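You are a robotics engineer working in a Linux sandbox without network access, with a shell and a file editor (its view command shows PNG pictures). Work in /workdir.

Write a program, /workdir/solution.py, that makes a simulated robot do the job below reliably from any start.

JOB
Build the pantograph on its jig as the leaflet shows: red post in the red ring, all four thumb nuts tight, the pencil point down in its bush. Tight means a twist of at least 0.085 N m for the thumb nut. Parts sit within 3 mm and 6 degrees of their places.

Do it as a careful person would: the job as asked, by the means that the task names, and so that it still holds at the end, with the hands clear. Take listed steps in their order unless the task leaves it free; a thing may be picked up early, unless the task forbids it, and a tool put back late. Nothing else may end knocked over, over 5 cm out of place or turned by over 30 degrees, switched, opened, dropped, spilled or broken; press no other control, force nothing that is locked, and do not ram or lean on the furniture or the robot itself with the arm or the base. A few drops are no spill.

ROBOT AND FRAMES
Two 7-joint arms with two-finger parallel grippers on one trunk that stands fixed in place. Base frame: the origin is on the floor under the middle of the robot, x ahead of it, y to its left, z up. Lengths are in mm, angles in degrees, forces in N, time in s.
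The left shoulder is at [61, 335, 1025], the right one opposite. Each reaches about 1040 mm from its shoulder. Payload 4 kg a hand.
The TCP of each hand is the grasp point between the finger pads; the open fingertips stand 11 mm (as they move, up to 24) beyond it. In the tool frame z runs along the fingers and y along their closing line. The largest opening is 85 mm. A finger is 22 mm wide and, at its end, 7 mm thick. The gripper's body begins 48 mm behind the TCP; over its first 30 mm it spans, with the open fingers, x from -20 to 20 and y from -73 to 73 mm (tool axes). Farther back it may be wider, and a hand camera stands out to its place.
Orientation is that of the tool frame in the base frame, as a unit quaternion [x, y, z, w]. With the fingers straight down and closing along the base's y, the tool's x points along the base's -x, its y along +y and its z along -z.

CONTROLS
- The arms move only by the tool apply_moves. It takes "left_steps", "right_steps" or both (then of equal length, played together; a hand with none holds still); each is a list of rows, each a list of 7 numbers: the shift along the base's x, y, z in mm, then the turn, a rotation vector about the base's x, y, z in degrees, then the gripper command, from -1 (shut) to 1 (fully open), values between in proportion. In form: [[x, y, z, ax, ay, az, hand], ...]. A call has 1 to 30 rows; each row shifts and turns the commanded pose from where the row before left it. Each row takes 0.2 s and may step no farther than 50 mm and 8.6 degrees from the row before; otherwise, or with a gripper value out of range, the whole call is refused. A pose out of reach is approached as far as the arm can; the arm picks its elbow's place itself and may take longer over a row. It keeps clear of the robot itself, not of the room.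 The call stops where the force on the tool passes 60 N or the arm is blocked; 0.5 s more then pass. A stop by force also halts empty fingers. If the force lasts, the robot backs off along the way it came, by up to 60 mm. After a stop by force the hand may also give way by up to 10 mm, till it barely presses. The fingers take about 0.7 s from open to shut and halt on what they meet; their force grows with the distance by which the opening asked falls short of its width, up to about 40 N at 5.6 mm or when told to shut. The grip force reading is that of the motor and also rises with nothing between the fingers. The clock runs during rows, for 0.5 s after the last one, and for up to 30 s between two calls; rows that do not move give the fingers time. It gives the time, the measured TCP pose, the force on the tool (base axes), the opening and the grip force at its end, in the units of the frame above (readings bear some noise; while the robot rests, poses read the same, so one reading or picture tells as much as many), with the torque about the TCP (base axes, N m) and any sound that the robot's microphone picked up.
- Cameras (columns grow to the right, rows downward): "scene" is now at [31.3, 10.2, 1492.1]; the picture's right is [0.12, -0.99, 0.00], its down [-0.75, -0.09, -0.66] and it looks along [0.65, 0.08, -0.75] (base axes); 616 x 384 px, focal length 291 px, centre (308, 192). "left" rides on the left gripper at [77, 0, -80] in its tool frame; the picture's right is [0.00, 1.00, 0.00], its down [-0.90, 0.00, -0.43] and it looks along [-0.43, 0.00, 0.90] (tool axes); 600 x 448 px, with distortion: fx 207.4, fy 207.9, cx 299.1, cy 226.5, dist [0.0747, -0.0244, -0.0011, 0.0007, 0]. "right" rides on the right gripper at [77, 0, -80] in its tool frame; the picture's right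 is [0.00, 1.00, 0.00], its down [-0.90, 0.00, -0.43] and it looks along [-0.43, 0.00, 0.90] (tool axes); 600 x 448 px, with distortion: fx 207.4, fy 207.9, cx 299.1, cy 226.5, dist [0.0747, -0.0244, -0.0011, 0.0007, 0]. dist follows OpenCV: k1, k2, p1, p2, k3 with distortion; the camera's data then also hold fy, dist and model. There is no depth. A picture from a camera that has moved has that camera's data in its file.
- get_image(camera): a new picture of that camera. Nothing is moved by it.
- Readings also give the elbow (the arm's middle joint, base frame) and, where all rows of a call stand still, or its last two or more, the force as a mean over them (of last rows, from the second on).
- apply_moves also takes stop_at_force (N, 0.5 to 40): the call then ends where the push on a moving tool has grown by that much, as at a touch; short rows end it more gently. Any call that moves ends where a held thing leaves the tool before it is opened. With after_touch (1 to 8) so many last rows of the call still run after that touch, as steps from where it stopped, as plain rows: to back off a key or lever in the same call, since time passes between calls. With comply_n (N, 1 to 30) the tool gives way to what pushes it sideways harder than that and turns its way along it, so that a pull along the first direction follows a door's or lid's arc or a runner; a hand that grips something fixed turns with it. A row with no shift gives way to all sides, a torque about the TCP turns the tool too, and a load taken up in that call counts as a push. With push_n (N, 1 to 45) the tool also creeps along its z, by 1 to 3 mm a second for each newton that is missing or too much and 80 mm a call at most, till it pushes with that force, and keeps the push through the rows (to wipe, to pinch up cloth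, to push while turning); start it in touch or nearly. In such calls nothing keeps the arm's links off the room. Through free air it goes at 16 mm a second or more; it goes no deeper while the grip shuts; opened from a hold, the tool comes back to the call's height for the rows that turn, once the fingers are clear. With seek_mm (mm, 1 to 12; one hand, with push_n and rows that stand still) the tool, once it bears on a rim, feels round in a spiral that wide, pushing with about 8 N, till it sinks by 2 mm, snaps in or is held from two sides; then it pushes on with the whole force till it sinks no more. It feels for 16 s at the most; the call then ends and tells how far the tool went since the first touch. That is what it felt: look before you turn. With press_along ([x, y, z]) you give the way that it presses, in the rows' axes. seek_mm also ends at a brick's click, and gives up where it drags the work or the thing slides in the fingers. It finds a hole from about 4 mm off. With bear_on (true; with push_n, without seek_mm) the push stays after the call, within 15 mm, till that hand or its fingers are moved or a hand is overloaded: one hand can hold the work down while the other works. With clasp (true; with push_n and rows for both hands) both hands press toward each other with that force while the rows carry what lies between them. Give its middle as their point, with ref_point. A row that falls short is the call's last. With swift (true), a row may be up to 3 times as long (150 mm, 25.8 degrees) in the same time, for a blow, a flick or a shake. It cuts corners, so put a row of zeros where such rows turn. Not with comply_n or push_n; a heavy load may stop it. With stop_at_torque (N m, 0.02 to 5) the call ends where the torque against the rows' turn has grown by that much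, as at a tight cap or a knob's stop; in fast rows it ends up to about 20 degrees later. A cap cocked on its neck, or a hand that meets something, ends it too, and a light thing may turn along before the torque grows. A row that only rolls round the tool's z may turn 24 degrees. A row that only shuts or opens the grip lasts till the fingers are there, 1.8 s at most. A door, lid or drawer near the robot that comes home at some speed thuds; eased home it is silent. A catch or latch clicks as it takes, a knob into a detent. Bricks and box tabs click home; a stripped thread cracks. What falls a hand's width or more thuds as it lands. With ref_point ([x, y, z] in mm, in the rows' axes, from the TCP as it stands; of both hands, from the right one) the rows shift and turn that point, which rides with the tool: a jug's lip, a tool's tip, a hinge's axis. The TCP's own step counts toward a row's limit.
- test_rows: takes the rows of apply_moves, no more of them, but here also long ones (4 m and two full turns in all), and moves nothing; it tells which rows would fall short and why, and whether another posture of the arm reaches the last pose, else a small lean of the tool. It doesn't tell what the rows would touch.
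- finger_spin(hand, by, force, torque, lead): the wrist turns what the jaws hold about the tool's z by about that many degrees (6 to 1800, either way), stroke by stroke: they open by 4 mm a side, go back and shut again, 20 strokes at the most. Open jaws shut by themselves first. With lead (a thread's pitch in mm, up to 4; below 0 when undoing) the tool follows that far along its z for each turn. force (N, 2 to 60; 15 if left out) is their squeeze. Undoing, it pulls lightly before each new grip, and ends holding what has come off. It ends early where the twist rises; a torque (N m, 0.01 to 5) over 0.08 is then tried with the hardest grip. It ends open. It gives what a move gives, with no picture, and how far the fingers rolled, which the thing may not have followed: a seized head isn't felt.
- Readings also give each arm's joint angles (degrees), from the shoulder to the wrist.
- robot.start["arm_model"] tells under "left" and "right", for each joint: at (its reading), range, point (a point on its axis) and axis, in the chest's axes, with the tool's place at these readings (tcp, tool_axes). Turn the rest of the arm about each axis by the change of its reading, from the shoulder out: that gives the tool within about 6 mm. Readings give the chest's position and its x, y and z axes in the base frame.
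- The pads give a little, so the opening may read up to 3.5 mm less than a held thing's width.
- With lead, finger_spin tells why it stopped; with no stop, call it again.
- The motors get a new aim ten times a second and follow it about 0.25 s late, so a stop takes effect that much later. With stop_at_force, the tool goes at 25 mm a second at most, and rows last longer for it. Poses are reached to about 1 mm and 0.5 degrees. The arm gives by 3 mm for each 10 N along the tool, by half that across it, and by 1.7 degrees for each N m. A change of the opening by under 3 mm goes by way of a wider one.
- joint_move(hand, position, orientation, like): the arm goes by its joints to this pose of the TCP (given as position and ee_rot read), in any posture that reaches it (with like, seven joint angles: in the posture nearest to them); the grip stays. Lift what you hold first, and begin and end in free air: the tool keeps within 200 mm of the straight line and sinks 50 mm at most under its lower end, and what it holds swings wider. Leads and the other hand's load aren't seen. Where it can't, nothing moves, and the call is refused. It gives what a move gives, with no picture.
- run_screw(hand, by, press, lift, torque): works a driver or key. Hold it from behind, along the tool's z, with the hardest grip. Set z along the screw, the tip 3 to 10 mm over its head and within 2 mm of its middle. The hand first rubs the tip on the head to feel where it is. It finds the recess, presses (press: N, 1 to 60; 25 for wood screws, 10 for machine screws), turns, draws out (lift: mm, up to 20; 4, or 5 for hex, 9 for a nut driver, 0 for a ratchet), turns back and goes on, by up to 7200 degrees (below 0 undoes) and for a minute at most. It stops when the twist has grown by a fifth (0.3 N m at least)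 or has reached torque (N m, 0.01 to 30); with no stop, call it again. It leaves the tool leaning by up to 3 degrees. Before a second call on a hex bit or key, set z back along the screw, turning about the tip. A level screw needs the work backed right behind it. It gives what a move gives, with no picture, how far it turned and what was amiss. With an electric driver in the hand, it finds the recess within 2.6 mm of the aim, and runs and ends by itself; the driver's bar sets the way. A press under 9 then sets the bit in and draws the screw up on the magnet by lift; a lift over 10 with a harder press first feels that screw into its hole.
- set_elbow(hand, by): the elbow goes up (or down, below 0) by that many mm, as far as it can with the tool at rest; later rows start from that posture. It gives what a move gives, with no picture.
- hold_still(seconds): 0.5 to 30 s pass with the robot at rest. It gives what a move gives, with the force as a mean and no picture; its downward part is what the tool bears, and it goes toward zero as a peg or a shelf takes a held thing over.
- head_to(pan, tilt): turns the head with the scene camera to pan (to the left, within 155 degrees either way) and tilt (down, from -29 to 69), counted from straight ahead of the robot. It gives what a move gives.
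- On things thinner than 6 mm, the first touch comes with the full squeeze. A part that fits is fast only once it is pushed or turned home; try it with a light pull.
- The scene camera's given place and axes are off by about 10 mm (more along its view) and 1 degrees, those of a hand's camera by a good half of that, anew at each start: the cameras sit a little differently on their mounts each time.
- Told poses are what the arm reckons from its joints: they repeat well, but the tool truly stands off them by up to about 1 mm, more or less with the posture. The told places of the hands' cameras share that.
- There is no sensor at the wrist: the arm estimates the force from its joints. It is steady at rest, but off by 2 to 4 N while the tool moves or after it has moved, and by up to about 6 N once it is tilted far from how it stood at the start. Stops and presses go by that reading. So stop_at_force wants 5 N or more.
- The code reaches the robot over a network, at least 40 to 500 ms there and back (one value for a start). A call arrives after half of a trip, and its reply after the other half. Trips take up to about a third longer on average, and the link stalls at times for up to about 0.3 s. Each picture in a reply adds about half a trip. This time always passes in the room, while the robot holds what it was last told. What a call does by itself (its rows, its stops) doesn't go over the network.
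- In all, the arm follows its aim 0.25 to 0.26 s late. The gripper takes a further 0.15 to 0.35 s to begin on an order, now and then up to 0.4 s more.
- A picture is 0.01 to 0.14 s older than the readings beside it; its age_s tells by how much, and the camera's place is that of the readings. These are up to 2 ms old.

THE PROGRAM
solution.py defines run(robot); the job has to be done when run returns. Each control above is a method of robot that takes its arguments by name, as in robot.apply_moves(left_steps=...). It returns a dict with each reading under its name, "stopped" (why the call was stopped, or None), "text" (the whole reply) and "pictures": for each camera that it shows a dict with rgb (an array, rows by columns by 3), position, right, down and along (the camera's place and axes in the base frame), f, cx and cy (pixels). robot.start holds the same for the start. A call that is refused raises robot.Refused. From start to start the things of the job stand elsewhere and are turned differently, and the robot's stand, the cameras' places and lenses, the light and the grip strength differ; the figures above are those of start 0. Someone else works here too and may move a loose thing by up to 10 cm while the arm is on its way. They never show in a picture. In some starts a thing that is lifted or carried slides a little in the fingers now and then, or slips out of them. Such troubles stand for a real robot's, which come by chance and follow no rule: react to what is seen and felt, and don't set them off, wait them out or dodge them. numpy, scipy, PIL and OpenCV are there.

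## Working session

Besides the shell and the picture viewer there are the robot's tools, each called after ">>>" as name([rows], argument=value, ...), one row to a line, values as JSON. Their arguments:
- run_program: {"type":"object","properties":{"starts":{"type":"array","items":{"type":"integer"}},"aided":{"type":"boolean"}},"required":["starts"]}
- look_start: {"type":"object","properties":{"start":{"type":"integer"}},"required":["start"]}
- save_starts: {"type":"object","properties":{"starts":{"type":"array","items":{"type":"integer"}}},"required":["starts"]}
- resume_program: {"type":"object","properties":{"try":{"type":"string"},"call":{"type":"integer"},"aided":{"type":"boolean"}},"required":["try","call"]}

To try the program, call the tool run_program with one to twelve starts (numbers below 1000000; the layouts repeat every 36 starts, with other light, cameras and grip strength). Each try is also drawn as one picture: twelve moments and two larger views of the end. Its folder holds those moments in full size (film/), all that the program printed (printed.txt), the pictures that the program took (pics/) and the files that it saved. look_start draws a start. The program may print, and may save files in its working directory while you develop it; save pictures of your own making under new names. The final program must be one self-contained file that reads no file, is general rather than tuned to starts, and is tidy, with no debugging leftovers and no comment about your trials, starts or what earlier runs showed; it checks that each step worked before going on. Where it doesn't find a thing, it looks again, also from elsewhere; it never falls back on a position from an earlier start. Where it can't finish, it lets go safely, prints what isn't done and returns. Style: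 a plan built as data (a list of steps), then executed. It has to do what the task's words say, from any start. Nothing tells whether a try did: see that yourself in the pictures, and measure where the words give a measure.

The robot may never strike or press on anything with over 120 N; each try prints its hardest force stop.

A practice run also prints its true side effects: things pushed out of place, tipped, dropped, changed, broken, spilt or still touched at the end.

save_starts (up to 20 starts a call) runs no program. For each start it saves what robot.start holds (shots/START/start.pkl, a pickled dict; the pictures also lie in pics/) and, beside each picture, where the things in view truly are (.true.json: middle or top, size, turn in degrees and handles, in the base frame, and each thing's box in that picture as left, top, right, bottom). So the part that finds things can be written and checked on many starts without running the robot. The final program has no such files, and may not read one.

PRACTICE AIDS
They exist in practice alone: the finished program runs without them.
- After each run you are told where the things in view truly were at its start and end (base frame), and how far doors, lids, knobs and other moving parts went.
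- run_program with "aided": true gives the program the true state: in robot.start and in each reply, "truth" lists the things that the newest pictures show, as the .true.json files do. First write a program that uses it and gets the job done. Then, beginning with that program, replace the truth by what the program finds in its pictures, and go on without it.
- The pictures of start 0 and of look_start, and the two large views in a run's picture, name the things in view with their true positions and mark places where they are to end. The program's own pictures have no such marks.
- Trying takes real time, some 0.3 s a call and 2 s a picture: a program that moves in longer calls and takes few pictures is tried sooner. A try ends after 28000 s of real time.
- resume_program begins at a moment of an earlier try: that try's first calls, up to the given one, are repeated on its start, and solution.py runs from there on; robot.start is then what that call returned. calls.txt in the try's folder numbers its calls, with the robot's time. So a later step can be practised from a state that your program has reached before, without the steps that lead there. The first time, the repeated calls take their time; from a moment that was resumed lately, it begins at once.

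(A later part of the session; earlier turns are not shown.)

```bash
cd /workdir; cat src/g_plan.py src/e_room.py
```

```text
# ---------------------------------------------------------------- planning how to grip and carry

# A pinch is a place for the pads, which close along y as turned by `rotation`: its middle and width, the x and z
# ranges of the face that the pads meet, a cost, and whether the grip is sure enough to set the part in.
Pinch = namedtuple("Pinch", "spot width face cost sure rotation", defaults=(0, True, np.eye(3)))
Kind = namedtuple("Kind", "name pinches symmetries rests askew", defaults=([],))
Grips = namedtuple("Grips", "holds widths costs sure")
Move = namedtuple("Move", "cost thing arm hold width end final")

STEEPEST_LEAN = 58
PLAYS = {12: 0, 6: 1}  # by how much the fingers open beyond a part's width, and the cost of that
REGRIP_COST, RESCUE_COST, FUTILE = 3, 9, 100
SPARE_SPOTS = [(12, -50), (12, 50), (85, 0), (150, -85), (150, 85), (85, -100), (85, 110), (60, 165)]


def spins(count):
    return frame(rotation=turn(Z * np.arange(count)[:, None] * 360 / count))


def bar_kind(name, spots, symmetrical=True):
    pinches = [Pinch((x, 0, 3), 20, ((-8, 8), (-3, 3)), abs(x - spots[0]) / 25, True, turn(Z * yaw))
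               for x in spots for yaw in ([0] if symmetrical else [0, 180])]
    flips = spun(spins(2), [0, 0, BAR_THICKNESS / 2], X * 180)
    return Kind(name, pinches, np.vstack([spins(2), flips]) if symmetrical else spins(1), [(0, 360, 15)])


def corner_pinch(skew, tilt):
    """A pinch of a post's body that is not square to its faces."""
    rotation = turn(X * skew) @ turn(Z * tilt)
    return Pinch((0, 0, 14), round(abs(rotation[:, 1]) @ [14, 14, 18]), ((-7, 7), (0, 0)),
                 abs(skew) / 40 + abs(tilt) / 8, False, rotation)


POST_PINCHES = [Pinch((0, 0, 14), 14, ((-7, 7), (-9, 9))),
                Pinch((0, 0, 30), 7, ((0, 0), (-6, 5)), 0.5, False),
                Pinch((0, 0, 30), 7, ((0, 0), (-6, 5)), 1, False, turn(Z * 45))]
POST_ASKEW = [*(corner_pinch(skew, tilt) for skew in range(-48, 49, 12) for tilt in (0, -12, 12)),
              *(Pinch((0, 0, 22.75), 45, ((0, 0), (0, 0)), 1, False, turn(X * skew)) for skew in (75, 90, 105))]
KINDS = {
    RED_POST: Kind("red post", POST_PINCHES, spins(4), [(90, 360, 30)], POST_ASKEW),
    BLACK_POST: Kind("black post", POST_PINCHES, spins(4), [(90, 360, 30), (0, 90, 30)], POST_ASKEW),
    SHORT_BAR: bar_kind("short bar", (0, -20, 20)),
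    LONG_BAR: bar_kind("plain long bar", (0, -20, 20, -45, 45)),
    BUSH_BAR: bar_kind("long bar with the bush", (35, 20, 50, 0, 70), symmetrical=False),
    NUT: Kind("thumb nut", [Pinch((0, 0, 6), 21, ((0, 0), (-4, 4.5)))], spins(24), [(0, 1, 1), (90, 360, 30)]),
    PENCIL: Kind("pencil", [Pinch((0, 0, 70), 7.8, ((0, 0), (-8, 8)))], spins(24), [(90, 360, 30)]),
}


@lru_cache(maxsize=None)
def grips(shape, askew=False):
    """Poses of the hand in a part's frame at which the pads bite well and nothing else of the hand meets the part."""
    found = []
    for pinch in KINDS[shape].pinches + KINDS[shape].askew * askew:
        face = np.array([(x, 0, z) for x in np.linspace(*pinch.face[0], 9) for z in np.linspace(*pinch.face[1], 13)])
        fingers, body = hand_points(round(pinch.width + 3))[0], Shape(*hand_shape(round(pinch.width)).solids[4:])
        for rotation in turn(Y * np.arange(0, 360, 7.5)[:, None]):
            across, _, along = (face @ rotation).T
            front = np.average(across, weights=np.exp((along.min() - along) / 3))
            for aside, depth in product((0, -5, 5), (2.5, 3.5, 5, 6.5, 8, 10, 13)):
                bite = np.minimum(along.min() + depth - along, 11 - abs(across - front - aside)).max()
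                hold = frame(pinch.spot, pinch.rotation @ rotation) \
                    @ frame([front + aside, 0, along.min() + depth - tip_reach(pinch.width)])
                if bite > 2.4 and shape.distance(carry(hold, fingers)).min() > 1 \
                        and body.distance(carry(inverse(hold), shape.cloud)).min() > 1:
                    found.append((hold, pinch.width, pinch.cost + (max(8 - bite, 0) / 3.5) ** 2, pinch.sure))
    return Grips(*map(np.array, zip(*found)))


def ease(arm, poses):
    """A cost for the arm's posture at each pose and a little above it; infinite beyond its reach."""
    strain = np.maximum(arm.strain(poses), arm.strain(shifted(poses, Z * 45)))
    lean, roll = angle_between(poses[..., :3, 2], -Z), arm.posture(poses)[2]
    cost = 1.5 * strain ** 2 + (lean / 45) ** 2 + abs(roll) / 400
    return np.where((strain < 1) & (lean < STEEPEST_LEAN), cost, np.inf)


def opening(terrain, tools, width):
    """For each pose of the hand round a part: the cost of its best opening, and that opening."""
    costs = np.array([cost + terrain.crowding(tools, round(width + play)) for play, cost in PLAYS.items()])
    return costs.min(0), np.round(width + np.array(list(PLAYS)))[costs.argmin(0)]


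def station_costs(arms, terrain, shape, table, poses, wanted=True, extra=0):
    """For each arm and wanted grip: the least cost of holding a part at one of some poses or their twins, and that
    pose."""
    twins = KINDS[shape].symmetries
    costs = np.full((len(arms), len(poses), len(twins), len(table.holds)), np.inf)
    poses = poses[:, None] @ twins
    which, twin, grip = np.nonzero((poses[..., 2, :3] @ table.holds[:, :3, 2].T < -0.5) & wanted)
    tools = poses[which, twin] @ table.holds[grip]
    cost = np.array([ease(arm, tools) for arm in arms])
    for width in set(table.widths):
        chosen = np.isfinite(cost.min(0)) & (table.widths[grip] == width)
        cost[:, chosen] += opening(terrain, tools[chosen], width)[0]
    costs[:, which, twin, grip] = cost
    costs = (costs + np.reshape(extra, (-1, 1, 1))).reshape(len(arms), -1, len(table.holds))
    return costs.min(1), poses.reshape(-1, 4, 4)[costs.argmin(1)]


def spare_poses(shape, terrain):
    """Poses at which a part can be put down for a while, lying firmly and clear of other things."""
    poses = []
    for spot in SPARE_SPOTS:
        floor = -terrain.headroom(level([spot], 0), 0)[0]
        for tilt, period, step in KINDS[shape].rests:
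            for rotation, _ in stances([tilt], period, step, [0]):
                lift = floor - (shape.corners @ rotation[2]).min()
                pose = frame([*(spot - (rotation @ shape.heart)[:2]), lift], rotation)
                if min(abs(floor), abs(floor - TABLE)) < 0.5 < 1 + terrain.headroom(carry(pose, shape.cloud), 8)[0]:
                    poses.append(pose)
    return np.reshape(poses, (-1, 4, 4))


def plan_move(arms, thing, terrain, goals, extra, regrips):
    """The cheapest first move on a thing's way to one of its goals, which cost `extra`.

    It may be put down on the way so many times, to be gripped anew or by the other hand.
    """
    table = grips(thing.shape)
    costs_at = partial(station_costs, arms, terrain, thing.shape, table)
    (onward, ends), (picks, starts) = costs_at(goals, table.sure, extra), costs_at(thing.pose[None])
    via, wanted = np.full(onward.shape, -1), (regrips > 1) | np.isfinite(np.minimum(picks, onward).min(0))
    spares = spare_poses(thing.shape, terrain) if regrips and np.isfinite(picks.min()) else []
    stops = [costs_at(pose[None], wanted)[0] for pose in spares]
    for _ in range(regrips):
        remaining = [REGRIP_COST + (table.costs + stop + onward).min() for stop in stops]
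        for number, (stop, rest) in enumerate(zip(stops, remaining)):
            via[stop + rest < onward], onward = number, np.minimum(onward, stop + rest)
    totals = table.costs + picks + onward
    best = np.unravel_index(np.argmin(totals), totals.shape)
    if via[best] >= 0:
        _, ends = costs_at(spares[via[best]][None], wanted)
    twin = inverse(thing.pose) @ starts[best]
    return Move(totals[best], thing, arms[best[0]], twin @ table.holds[best[1]], table.widths[best[1]],
                ends[best] @ inverse(twin), via[best] < 0)


def plan_rescue(arms, thing, terrain):
    """A move that takes a thing out of a tight spot with any grip, however askew, and lays it in the open."""
    table = grips(thing.shape, True)
    picks, starts = station_costs(arms, terrain, thing.shape, table, thing.pose[None])
    totals = RESCUE_COST + table.costs + picks
    best = np.unravel_index(np.argmin(totals), totals.shape)
    hold = inverse(thing.pose) @ starts[best] @ table.holds[best[1]]
    return to_spare(Move(totals[best], thing, arms[best[0]], hold, table.widths[best[1]], thing.pose, False), terrain)


def to_spare(move, terrain):
    """The same grip, ending at the handiest spare pose; if there is none, where the thing came from."""
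    shape = move.thing.shape
    ends = np.vstack([move.thing.pose[None], *(spare_poses(shape, terrain)[:, None] @ KINDS[shape].symmetries)])
    costs = ease(move.arm, ends @ move.hold) + opening(terrain, ends @ move.hold, move.width)[0]
    costs[0] = FUTILE
    return move._replace(cost=move.cost + costs.min(), end=ends[np.argmin(costs)], final=False)


def best_move(arms, terrains, part):
    """The best next move for any of the things that can become a part; each comes with the terrain round it."""
    lifts = np.array((0, 2.5, 5) if part.shape.tone == "post" else (0,))
    goals, moves = shifted(part.pose, Z * lifts[:, None]), []
    for regrips in range(3):
        moves += [plan_move(arms, thing, terrain, goals, lifts / 4, regrips) for thing, terrain in terrains.items()]
        if min(move.cost for move in moves) < (regrips + 1) * (REGRIP_COST + 2):
            break
    if min(move.cost for move in moves) > RESCUE_COST:
        moves += [plan_rescue(arms, thing, terrain) for thing, terrain in terrains.items()]
    return min(moves, key=lambda move: move.cost)


Stroke = namedtuple("Stroke", "cost arm arc angle")
NUT_WIDTH, NUT_OPEN, NUT_LIGHT = 21, 28, 19


def plan_stroke(arms, terrain, nut):
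    """The quickest way to turn a nut clockwise: an arm, the poses of its arc and the angle that they span."""
    strokes, axis = [], nut.pose[:3, 3]
    for arm in arms:
        for lean in (0, *range(8, 33, 4), *range(-8, -33, -4)):
            rotation = DOWN @ turn(Y * lean)
            pad_spot = [np.clip(-0.3 * lean, -7, 7), 0, tip_reach(NUT_WIDTH)]
            pose = frame(axis + Z * (3 + abs(lean) / 20) - rotation @ pad_spot, rotation)
            ring = spun(pose, axis, -Z * np.arange(0, 360, 4)[:, None])
            costs = ease(arm, ring) + terrain.crowding(ring, NUT_OPEN)
            step = 8 if lean else 23
            for rows in range(4, 13):
                arcs = costs[(np.arange(90)[:, None] + np.arange(rows * step // 4 + 2)) % 90].max(1)
                arc = spun(ring[np.argmin(arcs)], axis, -Z * step * np.arange(rows + 1)[:, None])
                strokes.append(Stroke(arcs.min() + 25 * (rows + 5) / (rows * step), arm, arc, rows * step))
    return min(strokes, key=lambda stroke: stroke.cost)


# ---------------------------------------------------------------- room for the hand

@lru_cache(maxsize=None)
def hand_points(gap):
    """Points on the fingers, and points on the rest of the hand."""
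    solids = hand_shape(gap).solids
    fingers, body = Shape(*solids[:4]), Shape(*solids[4:])
    grid = np.mgrid[-60:105:13, -78:79:13, -150:0:13].reshape(3, -1).T
    distance = body.distance(grid)
    return fingers.cloud[fingers.cloud[:, 2] > -3], np.vstack([body.cloud, grid[(distance > -6) & (distance < 0)]])


class Terrain:
    """The heights of the room and of some things in it, as seen from above."""

    LOW, SIZE, UNIT = np.array([-200, -650]), np.array([650, 1350]), 0.1

    def __init__(self, things, ground=None):
        self.heights = np.full(self.SIZE, -7000, np.int16) if ground is None else ground.heights.copy()
        self.widened = {0: self.heights}
        for thing in things:
            cells = self.cells(thing.cloud)
            (x0, y0), (x1, y1) = cells.min(0), cells.max(0) + 1
            for x in range(x0, x1, 32):
                strip = self.heights[x:min(x + 32, x1), y0:y1]
                places = np.indices(strip.shape).reshape(2, -1).T + [x, y0] + self.LOW
                strip[:] = np.maximum(strip, (thing.heights(places) / self.UNIT).round().reshape(strip.shape))

    def cells(self, points):
        return (points[..., :2] - self.LOW + 0.5).astype(np.int32).clip(0, self.SIZE - 1)

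    def headroom(self, points, *margins):
        """How far the lowest of the points is above the terrain, with all in it widened by each margin."""
        cells = self.cells(points) @ np.array([self.SIZE[1], 1], np.int32)
        for margin in set(margins) - set(self.widened):
            disc = np.hypot(*np.indices((2 * margin + 1,) * 2) - margin) < margin + 0.5
            self.widened[margin] = cv2.dilate(self.heights, disc.astype(np.uint8))
        return [(points[..., 2] - self.widened[margin].take(cells) * self.UNIT).min(-1) for margin in margins]

    def crowding(self, poses, gap):
        """A cost for each pose of the hand: zero with room all round, infinite where it would touch."""
        fingers, body = hand_points(gap)
        cost = np.full(len(poses), np.inf)
        for chunk in np.array_split(np.arange(len(poses)), len(poses) // 500 + 1):
            tight, snug, easy = self.headroom(carry(poses[chunk], fingers), 1, 3, 5)
            cost_so_far = (snug < 0.6) + 0.4 * (easy < 0.6) + ramp(tight, 2, 0.6) / 2
            chunk, cost_so_far = chunk[tight > 0.6], cost_so_far[tight > 0.6]
            tight, snug, easy = self.headroom(carry(poses[chunk], body), 4, 8, 15)
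            cost[chunk] = np.where(tight > 2, cost_so_far + 3 * (snug < 3) + (easy < 8), np.inf)
        return cost

    def shortfall(self, poses, points, margin):
        """How much higher each pose would have to be for points that ride with the hand to pass with a margin."""
        return 8 - self.headroom(carry(poses, points), margin)[0]


@lru_cache(maxsize=None)
def bare_room():
    return Terrain([DESK, JIG, LEAFLET, *JIG_FITTINGS, *WALLS])
```

```bash
cd /workdir; cat src/c_shape.py src/d_view.py
```

```text
# ---------------------------------------------------------------- shapes

class Solid:
    """A convex body between a lower and an upper outline: its face planes and points along its edges."""

    def __init__(self, low, high, spacing=3):
        next_low, next_high = np.roll(low, -1, axis=0), np.roll(high, -1, axis=0)
        sides = unit(np.cross(next_low + next_high - low - high, high - low))
        up = np.tile(Z, (len(low), 1))
        self.normals = np.vstack([sides, -Z, Z])
        self.offsets = np.r_[(sides * low).sum(1), -low[0, 2], high[0, 2]]
        starts = np.vstack([low, high, low])
        spans = np.vstack([next_low, next_high, high]) - starts
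        counts = np.ceil(np.linalg.norm(spans, axis=1) / spacing).astype(int)
        edge = np.repeat(np.arange(len(starts)), counts)
        shares = np.concatenate([(np.arange(count) + 0.5) / count for count in counts])
        self.corners = np.vstack([low, high])
        self.points, self.tangents = starts[edge] + shares[:, None] * spans[edge], unit(spans)[edge]
        self.faces = np.stack([np.vstack([sides] * 3), np.vstack([-up, up, np.roll(sides, 1, axis=0)])], 1)[edge]

    def entry(self, eye, rays):
        """After how many times its length each ray from an eye enters the body; infinite where it misses."""
        speed = rays @ self.normals.T
        reach = (self.offsets - self.normals @ eye) / np.where(speed == 0, 1e-9, speed)
        first = np.where(speed < 0, reach, 0).max(-1)
        return np.where(first < np.where(speed >= 0, reach, np.inf).min(-1), first, np.inf)


def level(outline, z):
    return np.c_[outline, np.full(len(outline), float(z))]


def rectangle(x, y):
    return np.array([[x[0], y[0]], [x[1], y[0]], [x[1], y[1]], [x[0], y[1]]], float)


def circle(count):
    angles = np.arange(count) * 2 * np.pi / count
    return np.c_[np.cos(angles), np.sin(angles)]


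def box(x, y, z, spacing=3):
    return Solid(level(rectangle(x, y), z[0]), level(rectangle(x, y), z[1]), spacing)


def cone(radii, z, at=(0, 0), sides=16, spacing=3):
    return Solid(*(level(circle(sides) * radius + at, height) for radius, height in zip(radii, z)), spacing)


def slab(length):
    """A bar with rounded corners."""
    arcs = circle(16)[np.arange(4)[:, None] * 4 + np.arange(5) - 16] * 7
    middles = np.array([[1, 1], [-1, 1], [-1, -1], [1, -1]]) * [length / 2 - 7, 3]
    outline = (arcs + middles[:, None]).reshape(-1, 2)
    return Solid(level(outline, 0), level(outline, BAR_THICKNESS), 5)


class Shape:
    """A body made of solids; `tone` names the picture channel in which it is bright."""

    def __init__(self, *solids, tone=None):
        self.solids, self.tone = solids, tone
        self.points, self.tangents, self.faces, self.corners = (
            np.concatenate([getattr(solid, name) for solid in solids])
            for name in ("points", "tangents", "faces", "corners"))
        self.cloud = np.vstack([self.points, self.corners])
        self.middle = (self.corners.min(0) + self.corners.max(0)) / 2
        self.radius = np.linalg.norm(self.corners - self.middle, axis=1).max()

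    def distance(self, points):
        """About how far each point is outside the body."""
        return np.min([(points @ solid.normals.T - solid.offsets).max(-1) for solid in self.solids], axis=0)

    def entry(self, eye, points):
        return np.min([solid.entry(eye, points - eye) for solid in self.solids], axis=0)

    @cached_property
    def probes(self):
        """Points scattered inside the body, and points scattered closely round it."""
        points = qmc.Halton(3, scramble=False).random(6000) * (np.ptp(self.corners, axis=0) + 16)
        points += self.corners.min(0) - 8
        distance = self.distance(points)
        return points[distance < -1.2][:60], points[(distance > 3.5) & (distance < 8)][:300]

    @cached_property
    def heart(self):
        """The middle of the body's bulk."""
        return np.median(self.probes[0], axis=0)

    def contours(self, eye):
        """The outline seen from an eye: tone, points, tangents and outward directions."""
        facing = np.einsum("nfk,nk->nf", self.faces, eye - self.points) > 0
        rim = facing[:, 0] != facing[:, 1]
        points, tangents = self.points[rim], self.tangents[rim]
        outward = unit(np.cross(tangents, points - eye))
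        outward *= np.sign((outward * self.faces[rim].sum(1)).sum(1))[:, None]
        free = np.isinf(self.entry(eye, points + outward))
        return [(self.tone, points[free], tangents[free], outward[free])]


class Bar(Shape):
    """A bar shows by the rim of its lit face; its sides are in shade."""

    def __init__(self, length, *bush):
        super().__init__(slab(length), *bush, tone="wood")
        self.length = length

    def contours(self, eye):
        board = self.solids[0]
        rim = board.faces[:, 1, 2] * eye[2] > 0
        for bush in self.solids[1:]:
            rim &= np.isinf(bush.entry(eye, board.points - eye))
        return [(self.tone, board.points[rim], board.tangents[rim], board.faces[rim, 0])]


class Thing:
    """A shape at a pose, and how well pictures agreed with that."""

    def __init__(self, shape, pose=np.eye(4), score=1.0):
        self.shape, self.pose, self.score = shape, pose, score

    @property
    def heart(self):
        return carry(self.pose, self.shape.heart)

    @property
    def middle(self):
        return carry(self.pose, self.shape.middle)

    @property
    def cloud(self):
        return carry(self.pose, self.shape.cloud)

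    def distance(self, points):
        return self.shape.distance(carry(inverse(self.pose), points))

    def heights(self, places):
        """How high its top is over level places."""
        eye, back = self.middle + 1e6 * Z, inverse(self.pose)
        return eye[2] * (1 - self.shape.entry(carry(back, eye), carry(back, level(places, 0))))

    def hides(self, eye, points):
        """Which points it screens from an eye."""
        rays = unit(points - eye)
        hidden = np.linalg.norm(np.cross(rays, self.middle - eye), axis=1) < self.shape.radius
        if hidden.any():
            back = inverse(self.pose)
            hidden[hidden] = self.shape.entry(carry(back, eye), carry(back, (points - 3 * rays)[hidden])) < 1
        return hidden


class JigMarks:
    """What shows on the jig's top: its rim, the pockets and the red ring."""

    middle = np.array([85.0, 0, 0])

    def __init__(self):
        ring = level(circle(20), 0)
        self.lines = [("light", *self.square_rims([box(*JIG_TOP, (-1, 0), 18)])),
                      ("dark", *self.square_rims([box((x - POCKET, x + POCKET), (y - POCKET, y + POCKET), (-1, 0), 5)
                                                  for x, y in JOINTS.values()])),
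                      ("red", np.vstack([ring * 14.45, ring * 11.45]), np.vstack([np.cross(Z, ring)] * 2),
                       np.vstack([ring, -ring]))]

    @staticmethod
    def square_rims(solids):
        shape = Shape(*solids)
        top = shape.points[:, 2] == 0
        return shape.points[top], shape.tangents[top], shape.faces[top, 0]

    def contours(self, eye):
        return self.lines


@lru_cache(maxsize=None)
def hand_shape(gap):
    """The gripper at an opening, in the tool frame: fingers first, then body, camera and wrist."""
    def both(inner, outer):
        return (inner, outer), (-outer, -inner)

    tip, half = tip_reach(gap), gap / 2
    pads = [box((-11, 11), y, (tip - 38, tip)) for y in both(half, half + 7.5)]
    backs = [box((-8, 8), y, (tip - 38, tip - 4), 4) for y in both(half + 7, half + 13)]
    knuckles = [Solid(level(rectangle((-20, 20), root), -70), level(rectangle((-16, 16), end), tip - 38), 10)
                for root, end in zip(both(10, 66 + gap / 10), both(half + 2, half + 31))]
    return Shape(*pads, *backs, *knuckles,
                 box((-20, 20), (-30, 30), (-70, -47), 15), box((-20, 20), (-72, 72), (-98, -70), 15),
                 cone((46, 38), (-330, -88), sides=10, spacing=40), box((-58, -36), (-20, 20), (-126, -80), 15),
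                 Solid(level(rectangle((65, 104), (-24, 24)), -120), level(rectangle((70, 96), (-24, 24)), -78), 15),
                 box((0, 94), (-46, 46), (-190, -135), 25))


# ---------------------------------------------------------------- the kit and its bench

TABLE = -18.0
JIG_TOP = (-24, 193.6), (-130, 130)
JOINTS = {"ring": (0, 0), "left": (84.8, 53), "right": (84.8, -53), "far": (169.6, 0)}
PIVOT, BUSH = (0, 106), (0, -106)
POCKET = 7.42
BAR_THICKNESS = 6.0

JIG_MARKS = JigMarks()
POST_BODY = box((-7, 7), (-7, 7), (5, 23)), cone((3.5, 3.5), (23, 35)), cone((2.75, 2.75), (35, 45.5))
BLACK_POST = Shape(*POST_BODY, cone((3, 5), (0, 5)), tone="post")
RED_POST = Shape(*POST_BODY, cone((0.5, 4), (0, 5)), tone="post")
SHORT_BAR, LONG_BAR = Bar(120), Bar(220)
BUSH_BAR = Bar(220, cone((7, 7), (6, 20), at=(100, 0)))
NUT = Shape(cone((10.5, 10.5), (2, 10.5), sides=24), cone((10.5, 7), (10.5, 12), sides=24), cone((7, 7), (0, 2)),
            tone="yellow")
PENCIL = Shape(cone((3.9, 3.9), (14, 85), sides=12), cone((0.5, 3.9), (0, 14), sides=12), tone="yellow")
BOARD = Shape(box((-120, 120), (-45, 45), (0, 20), 8), tone="brown")
REST = Shape(*(box((x - 5, x + 5), (-88, 88), (0, 14), 6) for x in (-40, 40)),
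             *(box((-35, 35), (y - 5, y + 5), (0, 8), 6) for y in (-83, 83)), tone="brown")

JIG = Thing(Shape(box(*JIG_TOP, (TABLE, 0), 6)))
JIG_FITTINGS = [Thing(Shape(cone((11, 11), (0, 3)), cone((8, 8), (3, 10)), cone((3.5, 3.5), (10, 23.5))),
                      frame([*PIVOT, 0])),
                Thing(Shape(cone((7, 7), (0, 16))), frame([29, -87, 0]))]
TABLE_TOP = np.array([[-67, -365], [79, -509], [621, 33], [79, 574], [-67, 432]])
DESK = Thing(Shape(Solid(level(TABLE_TOP, TABLE - 30), level(TABLE_TOP, TABLE), 1e3)))
LEAFLET = Thing(Shape(Solid(level(rectangle((220, 420), (-177, 247)), TABLE),
                            level(rectangle((400, 420), (-177, 247)), 250), 10)))
WALLS = [Thing(Shape(box((0, 900), (-2e3, 2e3), (-700, 2e3), 1e4)), frame([621, 33, 0], turn(Z * yaw)))
         for yaw in (45, -45)]


# ---------------------------------------------------------------- pictures

CAMERA = frame([77, 0, -80], turn(-Y * 25.5) @ turn(Z * 90))
LIGHT, DARK, UNGREEN = (0.4, 0.5, 0.1), (-0.3, -0.5, -0.2), (0.5, -1.2, 0.5)
TONES = {"light": [LIGHT], "dark": [DARK], "red": [(1, -1, 0)], "wood": [(1, -0.2, -0.7), (0.6, 0, 0)],
         "yellow": [(0.4, 0.7, -1.1), (0.25, 0.25, 0), (-0.25, -0.25, 0)], "brown": [(1.2, -1.3, 0)],
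         "post": [DARK, UNGREEN, (0.2, 0.2, 0.2)]}
COLOURS = ["post", "red", "yellow", "wood", "brown"]
BLOOM = 0.3  # pixels by which blur may swell or shrink an outline

Fit = namedtuple("Fit", "pose score count camera_error")


class View:
    """A picture of a hand camera."""

    def __init__(self, arm, picture):
        self.arm, self.picture, self.gap = arm, picture, arm.width
        self.rgb = np.ascontiguousarray(picture["rgb"])
        axes = Rotation.from_matrix(np.transpose([picture[name] for name in ("right", "down", "along")]))
        self.told = frame(picture["position"], axes.as_matrix())

    @property
    def pose(self):
        return inverse(self.arm.origin) @ self.told @ self.arm.camera_error

    @property
    def tool(self):
        return inverse(self.arm.origin) @ self.told @ inverse(CAMERA)

    def project(self, points, camera=None):
        """Pixels of points; those that the lens cannot show land far outside."""
        camera, lens = self.pose if camera is None else camera, self.picture
        x, y, depth = np.moveaxis((points - camera[:3, 3]) @ camera[:3, :3], -1, 0)
        x, y = x / np.maximum(depth, 1), y / np.maximum(depth, 1)
        k1, k2, p1, p2, k3 = lens["dist"]
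        r2 = x * x + y * y
        scale = 1 + r2 * (k1 + r2 * (k2 + r2 * k3))
        pixels = np.stack([lens["cx"] - 0.5 + lens["f"] * (x * scale + 2 * p1 * x * y + p2 * (r2 + 2 * x * x)),
                           lens["cy"] - 0.5 + lens["fy"] * (y * scale + 2 * p2 * x * y + p1 * (r2 + 2 * y * y))], -1)
        return np.where(((depth < 1) | (r2 > 3.2))[..., None], -1e3, pixels)

    @cached_property
    def unhidden(self):
        """Where the picture is not covered by the hand itself."""
        mask = np.zeros(self.rgb.shape[:2], np.uint8)
        mask[4:-4, 4:-4] = 1
        for solid in hand_shape(round(self.gap)).solids[:8]:
            pixels = self.project(np.vstack([solid.corners, solid.points]), CAMERA @ self.arm.camera_error)
            if (pixels[:, 0] > -999).any():
                cv2.fillConvexPoly(mask, cv2.convexHull(pixels[pixels[:, 0] > -999].round().astype(np.int32)), 0)
        return cv2.erode(mask, np.ones((5, 5), np.uint8))

    def shows(self, pixels):
        return sample(self.unhidden, pixels, cv2.INTER_NEAREST) > 0

    @cached_property
    def backdrop(self):
        """Where the picture would show the bare table, and where the jig's bare top, with nothing lying about."""
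        lens, (height, width) = self.picture, self.rgb.shape[:2]
        pixels = np.stack(np.meshgrid(np.arange(1.0, width, 2), np.arange(1.0, height, 2)), -1).reshape(-1, 1, 2)
        matrix = np.array([[lens["f"], 0, lens["cx"]], [0, lens["fy"], lens["cy"]], [0, 0, 1]])
        rays = level(cv2.undistortPoints(pixels, matrix, np.array(lens["dist"]))[:, 0], 1) @ self.pose[:3, :3].T
        eye, rays[:, 2] = self.pose[:3, 3], np.minimum(rays[:, 2], -0.01)
        on_table, on_jig = (eye + rays * ((z - eye[2]) / rays[:, 2:]) for z in (TABLE, 0))
        table = (DESK.distance(on_table - 5 * Z) < 0) & ~JIG.hides(eye, on_table) & ~LEAFLET.hides(eye, on_table)
        jig = JIG.distance(on_jig - 5 * Z) < 0
        for joint in JOINTS.values():
            jig &= np.linalg.norm(on_jig[:, :2] - joint, axis=1) > 15
        for fitting in JIG_FITTINGS:
            jig &= ~fitting.hides(eye, on_jig - 4 * Z)
        return [cv2.resize(cv2.erode(mask.reshape(height // 2, -1).astype(np.uint8), None), (width, height))
                for mask in (table, jig)]

    @cached_property
    def colours(self):
        """How much each pixel looks like each of COLOURS, from 0 to 1."""
        def shades(rgb):
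            red, green, blue = np.moveaxis(np.log(rgb / self.arm.white + 10), -1, 0)
            return red - green, green - blue, green

        table, jig = self.backdrop
        redder, yellower, light = shades(cv2.GaussianBlur(self.rgb.astype(np.float32), (0, 0), 0.8))
        grey = ramp(abs(redder), 0.11, 0.06) * ramp(abs(yellower), 0.16, 0.08) * table
        dark = ramp(shades(cv2.medianBlur(self.rgb, 51))[2] - light, 0.2, 0.45) * ramp(redder, 0.14, 0.07)
        red = ramp(redder - yellower / 2, 0.25, 0.4)
        yellow = ramp(yellower, 0.36, 0.5)
        wood = ramp(yellower - redder, 0.02, 0.08) * ramp(redder, -0.09, -0.05) * ramp(yellower, 0.05, 0.12)
        post = np.max([grey, dark, red], axis=0) * np.maximum(table | jig, 0.3)
        return (np.dstack([post, red, yellow, wood * (1 - yellow), ramp(redder, 0.02, 0.08)]) * 255).astype(np.uint8)

    def colours_at(self, points):
        """Colours where points show, and the weight that this view has for them."""
        pixels = self.project(points)
        weight = self.shows(pixels) * ramp(np.linalg.norm(points - self.pose[:3, 3], axis=-1), 480, 250)
        return sample(self.colours, pixels) / 255, weight

    def edges(self, tone, pixels, normals, reach):
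        """How far along each normal one of the tones falls most steeply, and by how much it falls there."""
        steps = np.arange(-reach - 2, reach + 2.1, 0.25)
        line = pixels[:, None] + normals[:, None] * steps[:, None]
        beside = normals[:, None, ::-1] * [1, -1]
        profile = sum(sample(self.rgb, line + beside * k) / 3 for k in (-1, 0, 1)) / self.arm.white
        fall, steps = ((profile[:, :-8] - profile[:, 8:]) @ np.transpose(TONES[tone])).max(-1), steps[4:-4]
        best = np.argmax(fall * (1 - 0.4 * (steps / (reach + 1)) ** 2), axis=1)
        peak = fall[np.arange(len(fall)), best]
        weights = np.maximum(fall - peak[:, None] / 2, 0) * (abs(steps - steps[best, None]) < 1.3)
        return (weights * steps).sum(1) / (weights.sum(1) + 1e-9), peak

    def from_above(self, low, high, z, pixel=1.0):
        """The picture laid flat on a level plane, which of it is valid, and each pixel's place."""
        places = np.stack(np.meshgrid(*(np.arange(a, b, pixel) for a, b in zip(low, high)), [z], indexing="ij"), -1)
        pixels = self.project(places[:, :, 0])
        return sample(self.rgb, pixels) / self.arm.white, self.shows(pixels), places[:, :, 0]


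def ramp(value, none, full):
    return np.clip((value - none) / (full - none), 0, 1)


def sample(image, pixels, method=cv2.INTER_LINEAR):
    """The image's values at a list or a grid of pixels."""
    found = cv2.remap(image, pixels.reshape(-1, *pixels.shape[-2:]).astype(np.float32), None, method)
    return found.reshape(pixels.shape[:-1] + image.shape[2:])


def nudge(vector):
    return frame(vector[:3], turn(vector[3:]))


def fit(model, pose, views, slack, reaches=(6, 4, 3, 2, 1.5), screens=(), axes=np.eye(3), camera_slack=1e-4):
    """Move a model till its contours lie on the pictures' edges.

    `slack` is how far it may be from `pose`, along and about `axes`; `camera_slack` is the same for the camera on
    its mount. The score is the share of the contour in view that lies on an edge.
    """
    stiffness = np.r_[slack, np.broadcast_to(camera_slack, 6), BLOOM] ** -2.0
    hinge = frame(carry(pose, model.middle), axes)
    cameras, change = [view.pose for view in views], np.zeros(13)
    for reach in reaches:
        moved = hinge @ nudge(change[:6]) @ inverse(hinge) @ pose
        rows = np.vstack([np.zeros((0, 16))] + [
            matches for view, camera in zip(views, cameras)
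            for matches in match(model, moved, view, camera @ nudge(change[6:12]), reach, screens, axes)])
        slopes, misses, trust = rows[:, :13], rows[:, 13] - change[12], ramp(rows[:, 14], 6, 18) * rows[:, 15]
        spread, step = np.hypot(0.7, np.linalg.norm(slopes[:, :3], axis=1) / 2), np.zeros(13)
        for share in (0.6, 0.45, 0.35):
            scale = spread * reach * share
            weighted = slopes.T * trust / (scale ** 2 + (misses - slopes @ step) ** 2) / 4
            step = np.linalg.solve(weighted @ slopes + np.diag(stiffness), weighted @ misses - stiffness * change)
        change += step
    count = rows[:, 15].sum()
    score = (trust * np.exp(-((misses - slopes @ step) / spread) ** 2)).sum() / max(count, 0.6 * len(rows), 25)
    return Fit(hinge @ nudge(change[:6]) @ inverse(hinge) @ pose, score, count, nudge(change[6:12]))


def match(model, pose, view, camera, reach, screens, axes):
    """For each contour point in view: how it answers to the unknowns of `fit`, its miss, its edge's strength,
    and whether it is clear of the screens."""
    eye, middle = camera[:3, 3], carry(pose, model.middle)
    for tone, points, tangents, outward in model.contours(carry(inverse(pose), eye)):
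        if not len(points):
            continue
        points, tangents, outward = carry(pose, points), tangents @ pose[:3, :3].T, outward @ pose[:3, :3].T
        pixels = view.project(points + np.vstack([0 * X, X, Y, Z])[:, None] / 10, camera)
        seen = view.shows(pixels[0]) & (pixels[..., 0].min(0) > 0)
        if seen.any():
            clear = ~np.any([screen.hides(eye, points[seen]) for screen in screens] + [~seen[seen]], axis=0)
            points, motion = points[seen], (pixels[1:] - pixels[0])[:, seen] * 10
            normals = unit(np.einsum("knp,nk->np", motion, tangents[seen])[:, ::-1] * [1, -1])
            normals *= np.sign(np.einsum("knp,nk,np->n", motion, outward[seen], normals))[:, None]
            pull = np.einsum("knp,np->nk", motion, normals)
            yield np.column_stack([
                pull @ axes, np.radians(np.cross(points - middle, pull)) @ axes,
                -pull @ camera[:3, :3], -np.radians(np.cross(points - eye, pull)) @ camera[:3, :3],
                np.ones(len(pull)), *view.edges(tone, pixels[0, seen], normals, reach), clear])


def blobs(mask, places, areas):
    """Middle, heading and length of the patches of a mask whose area in square mm is in a range."""
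    labels, found = ndimage.label(mask)[0], []
    pixel_area = (places[1, 1] - places[0, 0])[:2].prod()
    for number, window in enumerate(ndimage.find_objects(labels), 1):
        points = places[window][labels[window] == number]
        if areas[0] <= len(points) * pixel_area <= areas[1]:
            spread, directions = np.linalg.eigh(np.cov(points[:, :2].T))
            found.append((points.mean(0), heading(directions[:, 1]), np.sqrt(12 * spread[1])))
    return found
```

```bash
cd /workdir; cat src/f_find.py; cat dev/harness.py; cat dev/x.py; cat dev/off.py
```

```text
# ---------------------------------------------------------------- finding the parts

Search = namedtuple("Search", "shape colour stances most tries least")
FLAT, FREE = (6, 6, 3, 0.02, 0.02, 10), (4, 4, 4, 8, 8, 8)
GROUNDED, SEATED = (3, 3, 0.1, 0.02, 0.02, 4), (1.5, 1.5, 6, 3, 3, 3)
TWINS = {RED_POST: BLACK_POST, BUSH_BAR: LONG_BAR}
FLOORS = (TABLE, 0, 18)


def stances(tilts, period, step, supports, roll=0):
    """Ways in which a thing may rest: its orientation and the height of what bears it."""
    return [(turn(Z * yaw) @ turn(-X * tilt) @ turn(Z * roll), support)
            for tilt in tilts for yaw in range(0, period, step) for support in supports]


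SEARCHES = [
    Search(BOARD, "brown", stances([0], 180, 4, [TABLE]), 1, 3, 0.4),
    Search(LONG_BAR, "wood", stances([0], 180, 3, (TABLE, -4, 12)), 2, 4, 0.55),
    Search(SHORT_BAR, "wood", stances([0], 180, 5, (TABLE, -4, 12)), 2, 4, 0.55),
    Search(REST, "brown", stances([0], 180, 4, [TABLE]), 1, 3, 0.25),
    Search(NUT, "yellow", stances([0, 180], 1, 1, FLOORS) + stances([90], 360, 30, FLOORS), 4, 6, 0.5),
    Search(PENCIL, "yellow", stances([0], 1, 1, (TABLE + 5, 0)) + stances([90], 360, 6, FLOORS), 1, 4, 0.5),
    Search(BLACK_POST, "post", stances([0], 90, 30, FLOORS) + stances([90], 360, 20, FLOORS)
           + stances([52], 360, 20, [TABLE]) + stances([80], 360, 20, [TABLE], roll=45), 4, 60, 0.3),
]


def mean_colours(views, points):
    """What the views together show at points, and their summed weight."""
    total, weights = 0, 1e-6
    for view in views:
        colours, weight = view.colours_at(points)
        total, weights = total + colours * weight[..., None], weights + weight
    return total / weights[..., None], weights


class Votes:
    """The colours that several views show at the points of a grid, layer by layer."""

    PITCH, RISE = 2.5, 4

    def __init__(self, views, low, high):
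        self.views, self.low, self.layers = views, np.array(low, float), {}
        self.grid = np.stack(np.meshgrid(*(np.arange(a, b, self.PITCH) for a, b in zip(low, high)), indexing="ij"), -1)

    def layer(self, z):
        number = round(z / self.RISE)
        if number not in self.layers:
            points = np.dstack([self.grid, np.full(self.grid.shape[:2], number * self.RISE)])
            self.layers[number] = mean_colours(self.views, points)[0].astype(np.float32)
        return self.layers[number]

    def mean_over(self, cells, offsets, channel):
        """The mean of a colour over a pattern of points, for the pattern set at each cell."""
        steps = np.round(offsets[:, :2] / self.PITCH).astype(int)
        total = 0
        for (dx, dy), z in zip(steps, offsets[:, 2]):
            rows, columns = (cells[:, 0] + dx).clip(0, len(self.grid) - 1), cells[:, 1] + dy
            total = total + self.layer(z)[rows, columns.clip(0, self.grid.shape[1] - 1), channel]
        return total / len(offsets)

    def guesses(self, search):
        """Poses at which the thing's colour fills its shape and ends at its outline, the likeliest first."""
        channel, shape, found = COLOURS.index(search.colour), search.shape, []
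        inside, around = shape.probes
        anchor = inside[np.argmin(np.linalg.norm(inside - inside.mean(0), axis=1))]
        for rotation, support in search.stances:
            heights = shape.corners @ rotation[2]
            pose = frame(Z * (support - heights.min()) - rotation @ anchor * [1, 1, 0], rotation)
            cells = np.argwhere(self.layer(carry(pose, anchor)[2])[..., channel] > 0.3)
            filled = self.mean_over(cells, carry(pose, inside), channel)
            cells, filled = cells[filled > 0.3], filled[filled > 0.3]
            if len(cells):
                beside = np.isinf(shape.entry(shape.middle + 1e4 * rotation[2], around))
                beside &= (around @ rotation[2] > heights.min()) & (around @ rotation[2] < heights.max() + 3)
                scores = filled - self.mean_over(cells, carry(pose, around[beside][:60]), channel)
                while scores.max() > 0.2:
                    best = np.argmax(scores)
                    found.append((scores[best], shifted(pose, [*self.grid[tuple(cells[best])], 0])))
                    scores[np.linalg.norm(cells - cells[best], axis=1) < max(5, shape.radius / 8)] = 0
        return [Thing(shape, pose) for _, pose in sorted(found, key=lambda guess: -guess[0])]


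def nearest_views(views, point, count):
    usable = [view for view in views if view.shows(view.project(point[None]))[0]]
    return sorted(usable, key=lambda view: np.linalg.norm(view.pose[:3, 3] - point))[:count]


def overlap(thing, other):
    """Whether two things would share much of their room."""
    if np.linalg.norm(thing.middle - other.middle) > thing.shape.radius + other.shape.radius:
        return False
    if thing.shape is other.shape and np.linalg.norm(thing.heart - other.heart) < 12.5:
        return True
    return any((b.distance(carry(a.pose, a.shape.probes[0])) < 0).mean() > 0.15
               for a, b in ((thing, other), (other, thing)))


def on_table(point):
    return DESK.distance(level([point[:2]], TABLE - 15))[0] < 5 and LEAFLET.distance(point[None])[0] > 0


def near(thing, things):
    """The other things that may screen a thing."""
    return [other for other in things
            if other is not thing and other.distance(thing.middle[None])[0] < thing.shape.radius + 40]


def best_of(fits):
    return max(fits, key=lambda found: found.score)


def settle(shape, pose, views, screens):
    """Fit a thing without tilting it, unless a clear tilt agrees clearly better with the pictures."""
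    flat = fit(shape, pose, views, FLAT, (5, 4, 3, 2, 1.5), screens)
    if flat.score < 0.2:
        return flat
    free = fit(shape, flat.pose, views, FREE, (4, 3, 2, 2, 1.5), screens)
    tilted = np.radians(angle_between(flat.pose[2, :3], free.pose[2, :3])) * shape.radius > 2
    return best_of([flat, free._replace(score=free.score - 0.06)]) if tilted else flat


def find(search, votes, known):
    """The things of one kind that the views show, other than the known ones; the likeliest first."""
    shape, groups, things = search.shape, [], []
    for guess in votes.guesses(search):
        group = next((group for group in groups if np.linalg.norm(group[0].heart - guess.heart) < 13), None)
        if (group is None or len(group) < search.tries) and on_table(guess.heart) \
                and not any(overlap(guess, other) for other in known):
            groups.append([guess]) if group is None else group.append(guess)
    for group in groups:
        if len(things) > 1 + 3 * search.most or any(sure.score > 0.7 and overlap(group[0], sure) for sure in things):
            continue
        views, screens = nearest_views(votes.views, group[0].heart, 5), near(group[0], known)
        rough = sorted((fit(shape, guess.pose, views[:3], FLAT, (5, 3), screens) for guess in group),
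                       key=lambda found: -found.score)
        if isinstance(shape, Bar) and rough[0].score > 0.4:
            rough = [best_of(fit(shape, rough[0].pose @ frame(X * slide), views, FLAT, (4, 2), screens)
                             for slide in range(-36, 37, 6))]
        best = best_of(settle(shape, found.pose, views, screens) for found in rough[:4])
        things.append(Thing(shape, best.pose, best.score))
    accepted = []
    for thing in sorted(things, key=lambda thing: -thing.score):
        if thing.score > search.least and not any(overlap(thing, other) for other in known + accepted):
            accepted.append(thing)
    return [identify(thing, votes.views) for thing in accepted]


def identify(thing, views):
    """Tell the red post from the black ones, and the bar with the bush from the plain one."""
    def share(colour, points):
        return mean_colours(views, carry(thing.pose, points))[0][:, COLOURS.index(colour)].mean()

    if thing.shape is BLACK_POST and share("red", level(circle(6) * 3, 14)) > 0.3:
        thing.shape = RED_POST
    if thing.shape is LONG_BAR:
        ends = [share("yellow", level(circle(8) * 5.5 + [100 * end, 0], 15)) for end in (1, -1)]
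        if max(ends) > 0.3:
            thing.shape, thing.pose = BUSH_BAR, thing.pose @ frame(rotation=turn(Z * 180 * np.argmax(ends)))
    return thing



# ======== dev harness
import pickle, time, traceback, sys
np.set_printoptions(precision=2,suppress=True,linewidth=200)
T0=time.time()
_LOG=open('log.txt','w')
def log(*a):
    _LOG.write(' '.join(map(str,a))+'\n'); _LOG.flush()
class Spy:
    def __init__(s,r):
        s._r=r; s.start=r.start; s.Refused=r.Refused; s.n=0; s.extra=None; s.rec=[]; s.notes=[]; s.truth=r.start.get('truth'); s.last=r.start
    def __getattr__(s,k):
        f=getattr(s._r,k)
        def g(**kw):
            s.n+=1
            try: L=f(**kw)
            except s.Refused as e:
                log(f'  #{s.n} {k} REFUSED',e); raise
            if L.get('truth'): s.truth=L['truth']
            s.rec.append((k,kw,{a:({c:{x:y for x,y in p.items() if x!='rgb'} for c,p in b.items()} if a=='pictures' else b) for a,b in L.items()}))
            if 'left_position' in L:
                s.last=L
                h=kw.get('hand') or ('left' if 'left_steps' in kw else 'right' if 'right_steps' in kw else getattr(s,'h','left')); s.h=h
                R=Rotation.from_quat(L[h+'_ee_rot']).as_matrix(); sw,tw=swing_twist(R)
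                extra=[l[:150].replace('the commanded pose','').replace('the force on the tool changed by as much as was asked','FORCE').replace('now lies on the row\'s line, as far along as the tool got','') for l in L['text'].split('\n') if not l.startswith(('time_s','left_','right_','chest','head','left j','right j'))]
                log(f'  #{s.n} {k[:5]} {h[0]} t{L["time_s"]} T{time.time()-T0:.0f}',L[h+'_position'],'sw %.1f %.1f tw %.1f'%(sw[0],sw[1],tw),'F',L[h+'_contact_force'],'Tz %.2f'%np.dot(L[h+'_torque'],R[:,2]),'w',L[h+'_gripper_width'],L[h+'_gripper_force'],'j7',L[h+'_joint angles'][6],*extra)
            elif k=='get_image':
                c=kw['camera']; p=L['pictures'][c]
                cv2.imwrite(f'p{s.n:04d}_{c}.png',p['rgb'][...,::-1]); log(f'  #{s.n} pic {c}')
            else: log(f'  #{s.n} {k}',L['text'][:200])
            return L
        return g
    def dump(s): pickle.dump(dict(start=s.start,rec=s.rec,extra=s.extra,notes=s.notes),open('rec.pkl','wb'))
def show_truth(spy,cam,word,near=None):
    for t in spy.get_image(camera=cam)['truth']:
        if word in t['name'] and (near is None or np.hypot(*(np.array(t['centre'][:2])-near[:2]))<25): log('   T',t['name'],t['centre'],t['yaw'],t['tilt'],t['foot_top_z'])
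NAMES={v:k for k,v in list(globals().items()) if isinstance(v,Shape)}
def vec(p): return np.r_[p[:3,3],turn_of(p[:3,:3])]
def note(kind,**k): SPY.notes.append((SPY.n,kind,k))
def th_desc(t): return f'{NAMES.get(t.shape)} {t.score:.2f} {t.middle.round(1)} tilt {angle_between(t.pose[:3,2],Z):.0f}'
def wrap_method(cls,name,before=None,after=None):
    f=getattr(cls,name)
    def g(self,*a,**k):
        if before: before(self,*a,**k)
        r=f(self,*a,**k)
        if after: after(r,self,*a,**k)
        return r
    setattr(cls,name,g)
def mv(kind):
    def f(self,m):
        log(kind.upper(),th_desc(m.thing),m.arm.name,f'cost {m.cost:.1f} w{m.width} final {m.final} tool',(m.thing.pose@m.hold)[:3,3],'->',(m.end@m.hold)[:3,3],'lean %.0f>%.0f'%tuple(angle_between((p@m.hold)[:3,2],-Z) for p in (m.thing.pose,m.end)))
        note(kind,shape=NAMES[m.thing.shape],pose=m.thing.pose,hold=m.hold,end=m.end,arm=m.arm.name,final=m.final,width=m.width,things=[(NAMES[t.shape],t.pose) for t in self.things(m.thing)])
    return f
wrap_method(Builder,'pick',mv('pick')); wrap_method(Builder,'put',mv('put'))
def _cal(r,self,arm):
    log('CAL',arm.name,arm.origin[:3,3],heading(arm.origin[:3,0]),vec(arm.camera_error),arm.white)
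    SPY.extra={a.name:(a.origin,a.camera_error,a.white) for a in self.arms}
wrap_method(Builder,'calibrate',None,_cal)
def _sv(r,self):
    for t in self.loose: log('  SEEN',th_desc(t))
    note('survey',things=[(NAMES[t.shape],t.pose,t.score) for t in self.loose],built=[(NAMES[t.shape],t.pose) for t in self.built])
wrap_method(Builder,'survey',lambda s:(log('SURVEY'),note('survey0')),_sv)
wrap_method(Builder,'look_closer',lambda s,t,*a:log('CLOSER',th_desc(t)))
wrap_method(Builder,'offset',None,lambda r,s,p,a:(log('OFFSET',NAMES[p.shape],round(r,2),'fit',round(LASTBEST[0].score,2),vec(inverse(p.pose)@LASTBEST[0].pose)),note('offset',shape=NAMES[p.shape],pose=p.pose,r=r,built=[(NAMES[t.shape],t.pose) for t in s.built])))
wrap_method(Builder,'tighten',None,lambda r,*a:log('TWIST',round(r,2)))
wrap_method(Builder,'screw',lambda s,n:log('SCREW',n.pose[:3,3]))
wrap_method(Arm,'feel',None,lambda r,s,*a,**k:log('   felt',r,s.aim[:3,3]))
wrap_method(Arm,'seek',None,lambda r,s,*a,**k:log('   SEEK',s.aim[:3,3]))
LASTBEST=[None]; _best_of=best_of
def best_of(f): LASTBEST[0]=_best_of(f); return LASTBEST[0]
_fit=fit
def fit(model,pose,views,*a,**k):
    r=_fit(model,pose,views,*a,**k)
    if len(views)==1 and model in NAMES and sys._getframe(1).f_code.co_name in('pick','put','check_grip'): log('   FIT',sys._getframe(1).f_code.co_name,round(r.score,2),r.count,carry(r.pose,model.middle)-carry(pose,model.middle),turn_of(r.pose[:3,:3]@pose[:3,:3].T))
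    return r
STATES=[]
_carry_out=carry_out
def carry_out(b,step):
    r=_carry_out(b,step); SPY.dump(); return r
ALL=[t for st in PLAN for t in st]
def spied(task):
    def skill(b,part,again=False):
        k=[t.words for t in ALL].index(task.words); log('TASK',k,task.words,'AGAIN'*again)
        note('state',step=k,again=again,arms={a.name:dict(origin=a.origin,camera_error=a.camera_error,white=a.white,aim=a.aim,gap=a.gap,shoulder=a.shoulder) for a in b.arms},busy=b.busy and b.busy.name,
             loose=b.loose and [(NAMES[t.shape],t.pose,t.score) for t in b.loose],built=[(NAMES[t.shape],t.pose) for t in b.built],surveys=b.surveys)
        if k in PROBE and not again: log('EMPTY'); b.offset(part,b.busy)
        task.skill(b,part,again=again)
    return task._replace(skill=skill)
PLAN=[[spied(t) for t in st if ALL.index(t) not in globals().get('SKIP',())] for st in PLAN]
PROBE=globals().get('PROBE',())
_print=print
def print(*a): _print(f'[{SPY.n}]',a[0][-70:]); log('PRINT',*a)
_run=run
def run(robot):
    global SPY
    SPY=Spy(robot)
    try: _run(SPY)
    except Exception:
        log(traceback.format_exc()); _print('CRASH',traceback.format_exc()[-600:])
    finally: SPY.dump()
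SKIP=(10,11,12); PROBE=(1,2,4,5,7,9,13)
"""offline helpers: exec the src files"""
import glob, pickle, sys, os, time
exec(''.join(open(f).read() for f in sorted(glob.glob('/workdir/src/*.py'))))
np.set_printoptions(precision=2,suppress=True,linewidth=180)
def load(f): return pickle.load(open(f,'rb'))
def save(n,im): cv2.imwrite(n,np.clip(im,0,255).astype('uint8')[...,::-1])
def grid(ims,n):
    ims=list(ims)
    while len(ims)%n: ims.append(ims[0]*0)
    return np.vstack([np.hstack(ims[i:i+n]) for i in range(0,len(ims),n)])
class FakeRobot:
    class Refused(Exception): pass
    def __init__(s,start): s.start=start
def arms_of(start):
    link=Link(FakeRobot(start)); return {h:Arm(link,h) for h in ('left','right')}
def vec(p): return np.r_[p[:3,3],turn_of(p[:3,:3])]
def overlay(view,items,centre=None,half=60,zoom=4):
    im=view.picture['rgb']
    c=np.array([300,224]) if centre is None else view.project(np.array(centre,float)).round().astype(int)
    hx,hy=(300,224) if centre is None else (half,half)
    M=np.array([[zoom,0,-zoom*(c[0]-hx)],[0,zoom,-zoom*(c[1]-hy)]],float)
    im=cv2.warpAffine(im,M,(2*hx*zoom,2*hy*zoom),flags=cv2.INTER_CUBIC)
    for model,pose in items:
        for tone,pts,_,_ in model.contours(carry(inverse(pose),view.pose[:3,3])):
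            if not len(pts): continue
            px=view.project(carry(pose,pts)); ok=view.shows(px)
            for p,o in zip(px@M[:,:2].T+M[:,2],ok): cv2.circle(im,tuple(p.round().astype(int)),1 if zoom>2 else 0,(0,255,255) if o else (255,0,255),-1)
    return im
def load_run(d):
    """arms, list of (call number, View, truth)"""
    r=load(f'{d}/rec.pkl'); A=arms_of(r['start']); out=[]
    for h,(o,c,*w) in (r.get('extra') or {}).items():
        A[h].move_origin(o); A[h].camera_error=c
        if w: A[h].white=w[0]
    for n,(k,kw,L) in enumerate(r['rec'],1):
        if 'left_position' in L: A['left'].link.reading=L
        elif k=='get_image':
            h=kw['camera']; p=dict(L['pictures'][h]); p['rgb']=cv2.imread(f'{d}/p{n:04d}_{h}.png')[...,::-1].copy()
            v=View(A[h],p); v.n=n; v.truth=L.get('truth'); v.reading_tool=A[h].pose; out.append(v)
    return A,out
def true_pose(t,origin):
    n=t['name']; c=np.array(t['centre'],float); y=t['yaw']; tilt=t['tilt']
    if 'post' in n: S=RED_POST if 'red' in n else BLACK_POST; R=turn(Z*y)@turn(-X*tilt)
    elif 'bar rest' in n: S=REST; R=turn(Z*(y+90))
    elif 'bar' in n: S=BUSH_BAR if 'bush' in n else LONG_BAR if 'long' in n else SHORT_BAR; R=turn(Z*y)
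    elif 'nut' in n: S=NUT; R=turn(Z*y)@turn(-X*tilt)
    elif 'pencil' in n: S=PENCIL; R=turn(Z*y)@turn(-X*tilt*(tilt>10))
    elif 'board' in n: S=BOARD; R=turn(Z*(y+90)); c[2]=745
    else: return None,None
    return S,inverse(origin)@frame(c-R@S.middle,R)
def survey_run(s):
    A,V=load_run(f'runs/014_start{s}'); V=V[1:]
    for h in A: balance(A[h],[v for v in V if v.arm is A[h]][:6])
    T={(t['name'],tuple(t['centre'])):t for v in V for t in v.truth}
    return A,V,list(T.values())
STARTS=(3,6,9,15,19,20,24,28)
NAMES={v:k for k,v in list(globals().items()) if isinstance(v,Shape)}
def compare(th,T,origin):
    best=None
    for t in T:
        S,P=true_pose(t,origin)
        if S is None: continue
        d=th.middle-carry(P,S.middle)
        if best is None or np.linalg.norm(d)<np.linalg.norm(best[0]): best=(d,S,P,t)
    d,S,P,t=best
    ax=angle_between(th.pose[:3,2],P[:3,2]); per=90 if S in(BLACK_POST,RED_POST) else 360 if S is BUSH_BAR else 180
    yaw=wrap(heading((P[:3,:3].T@th.pose[:3,:3])[:,0]),per) if S not in(NUT,PENCIL) else 0
    return d,ax,yaw,S,t
```

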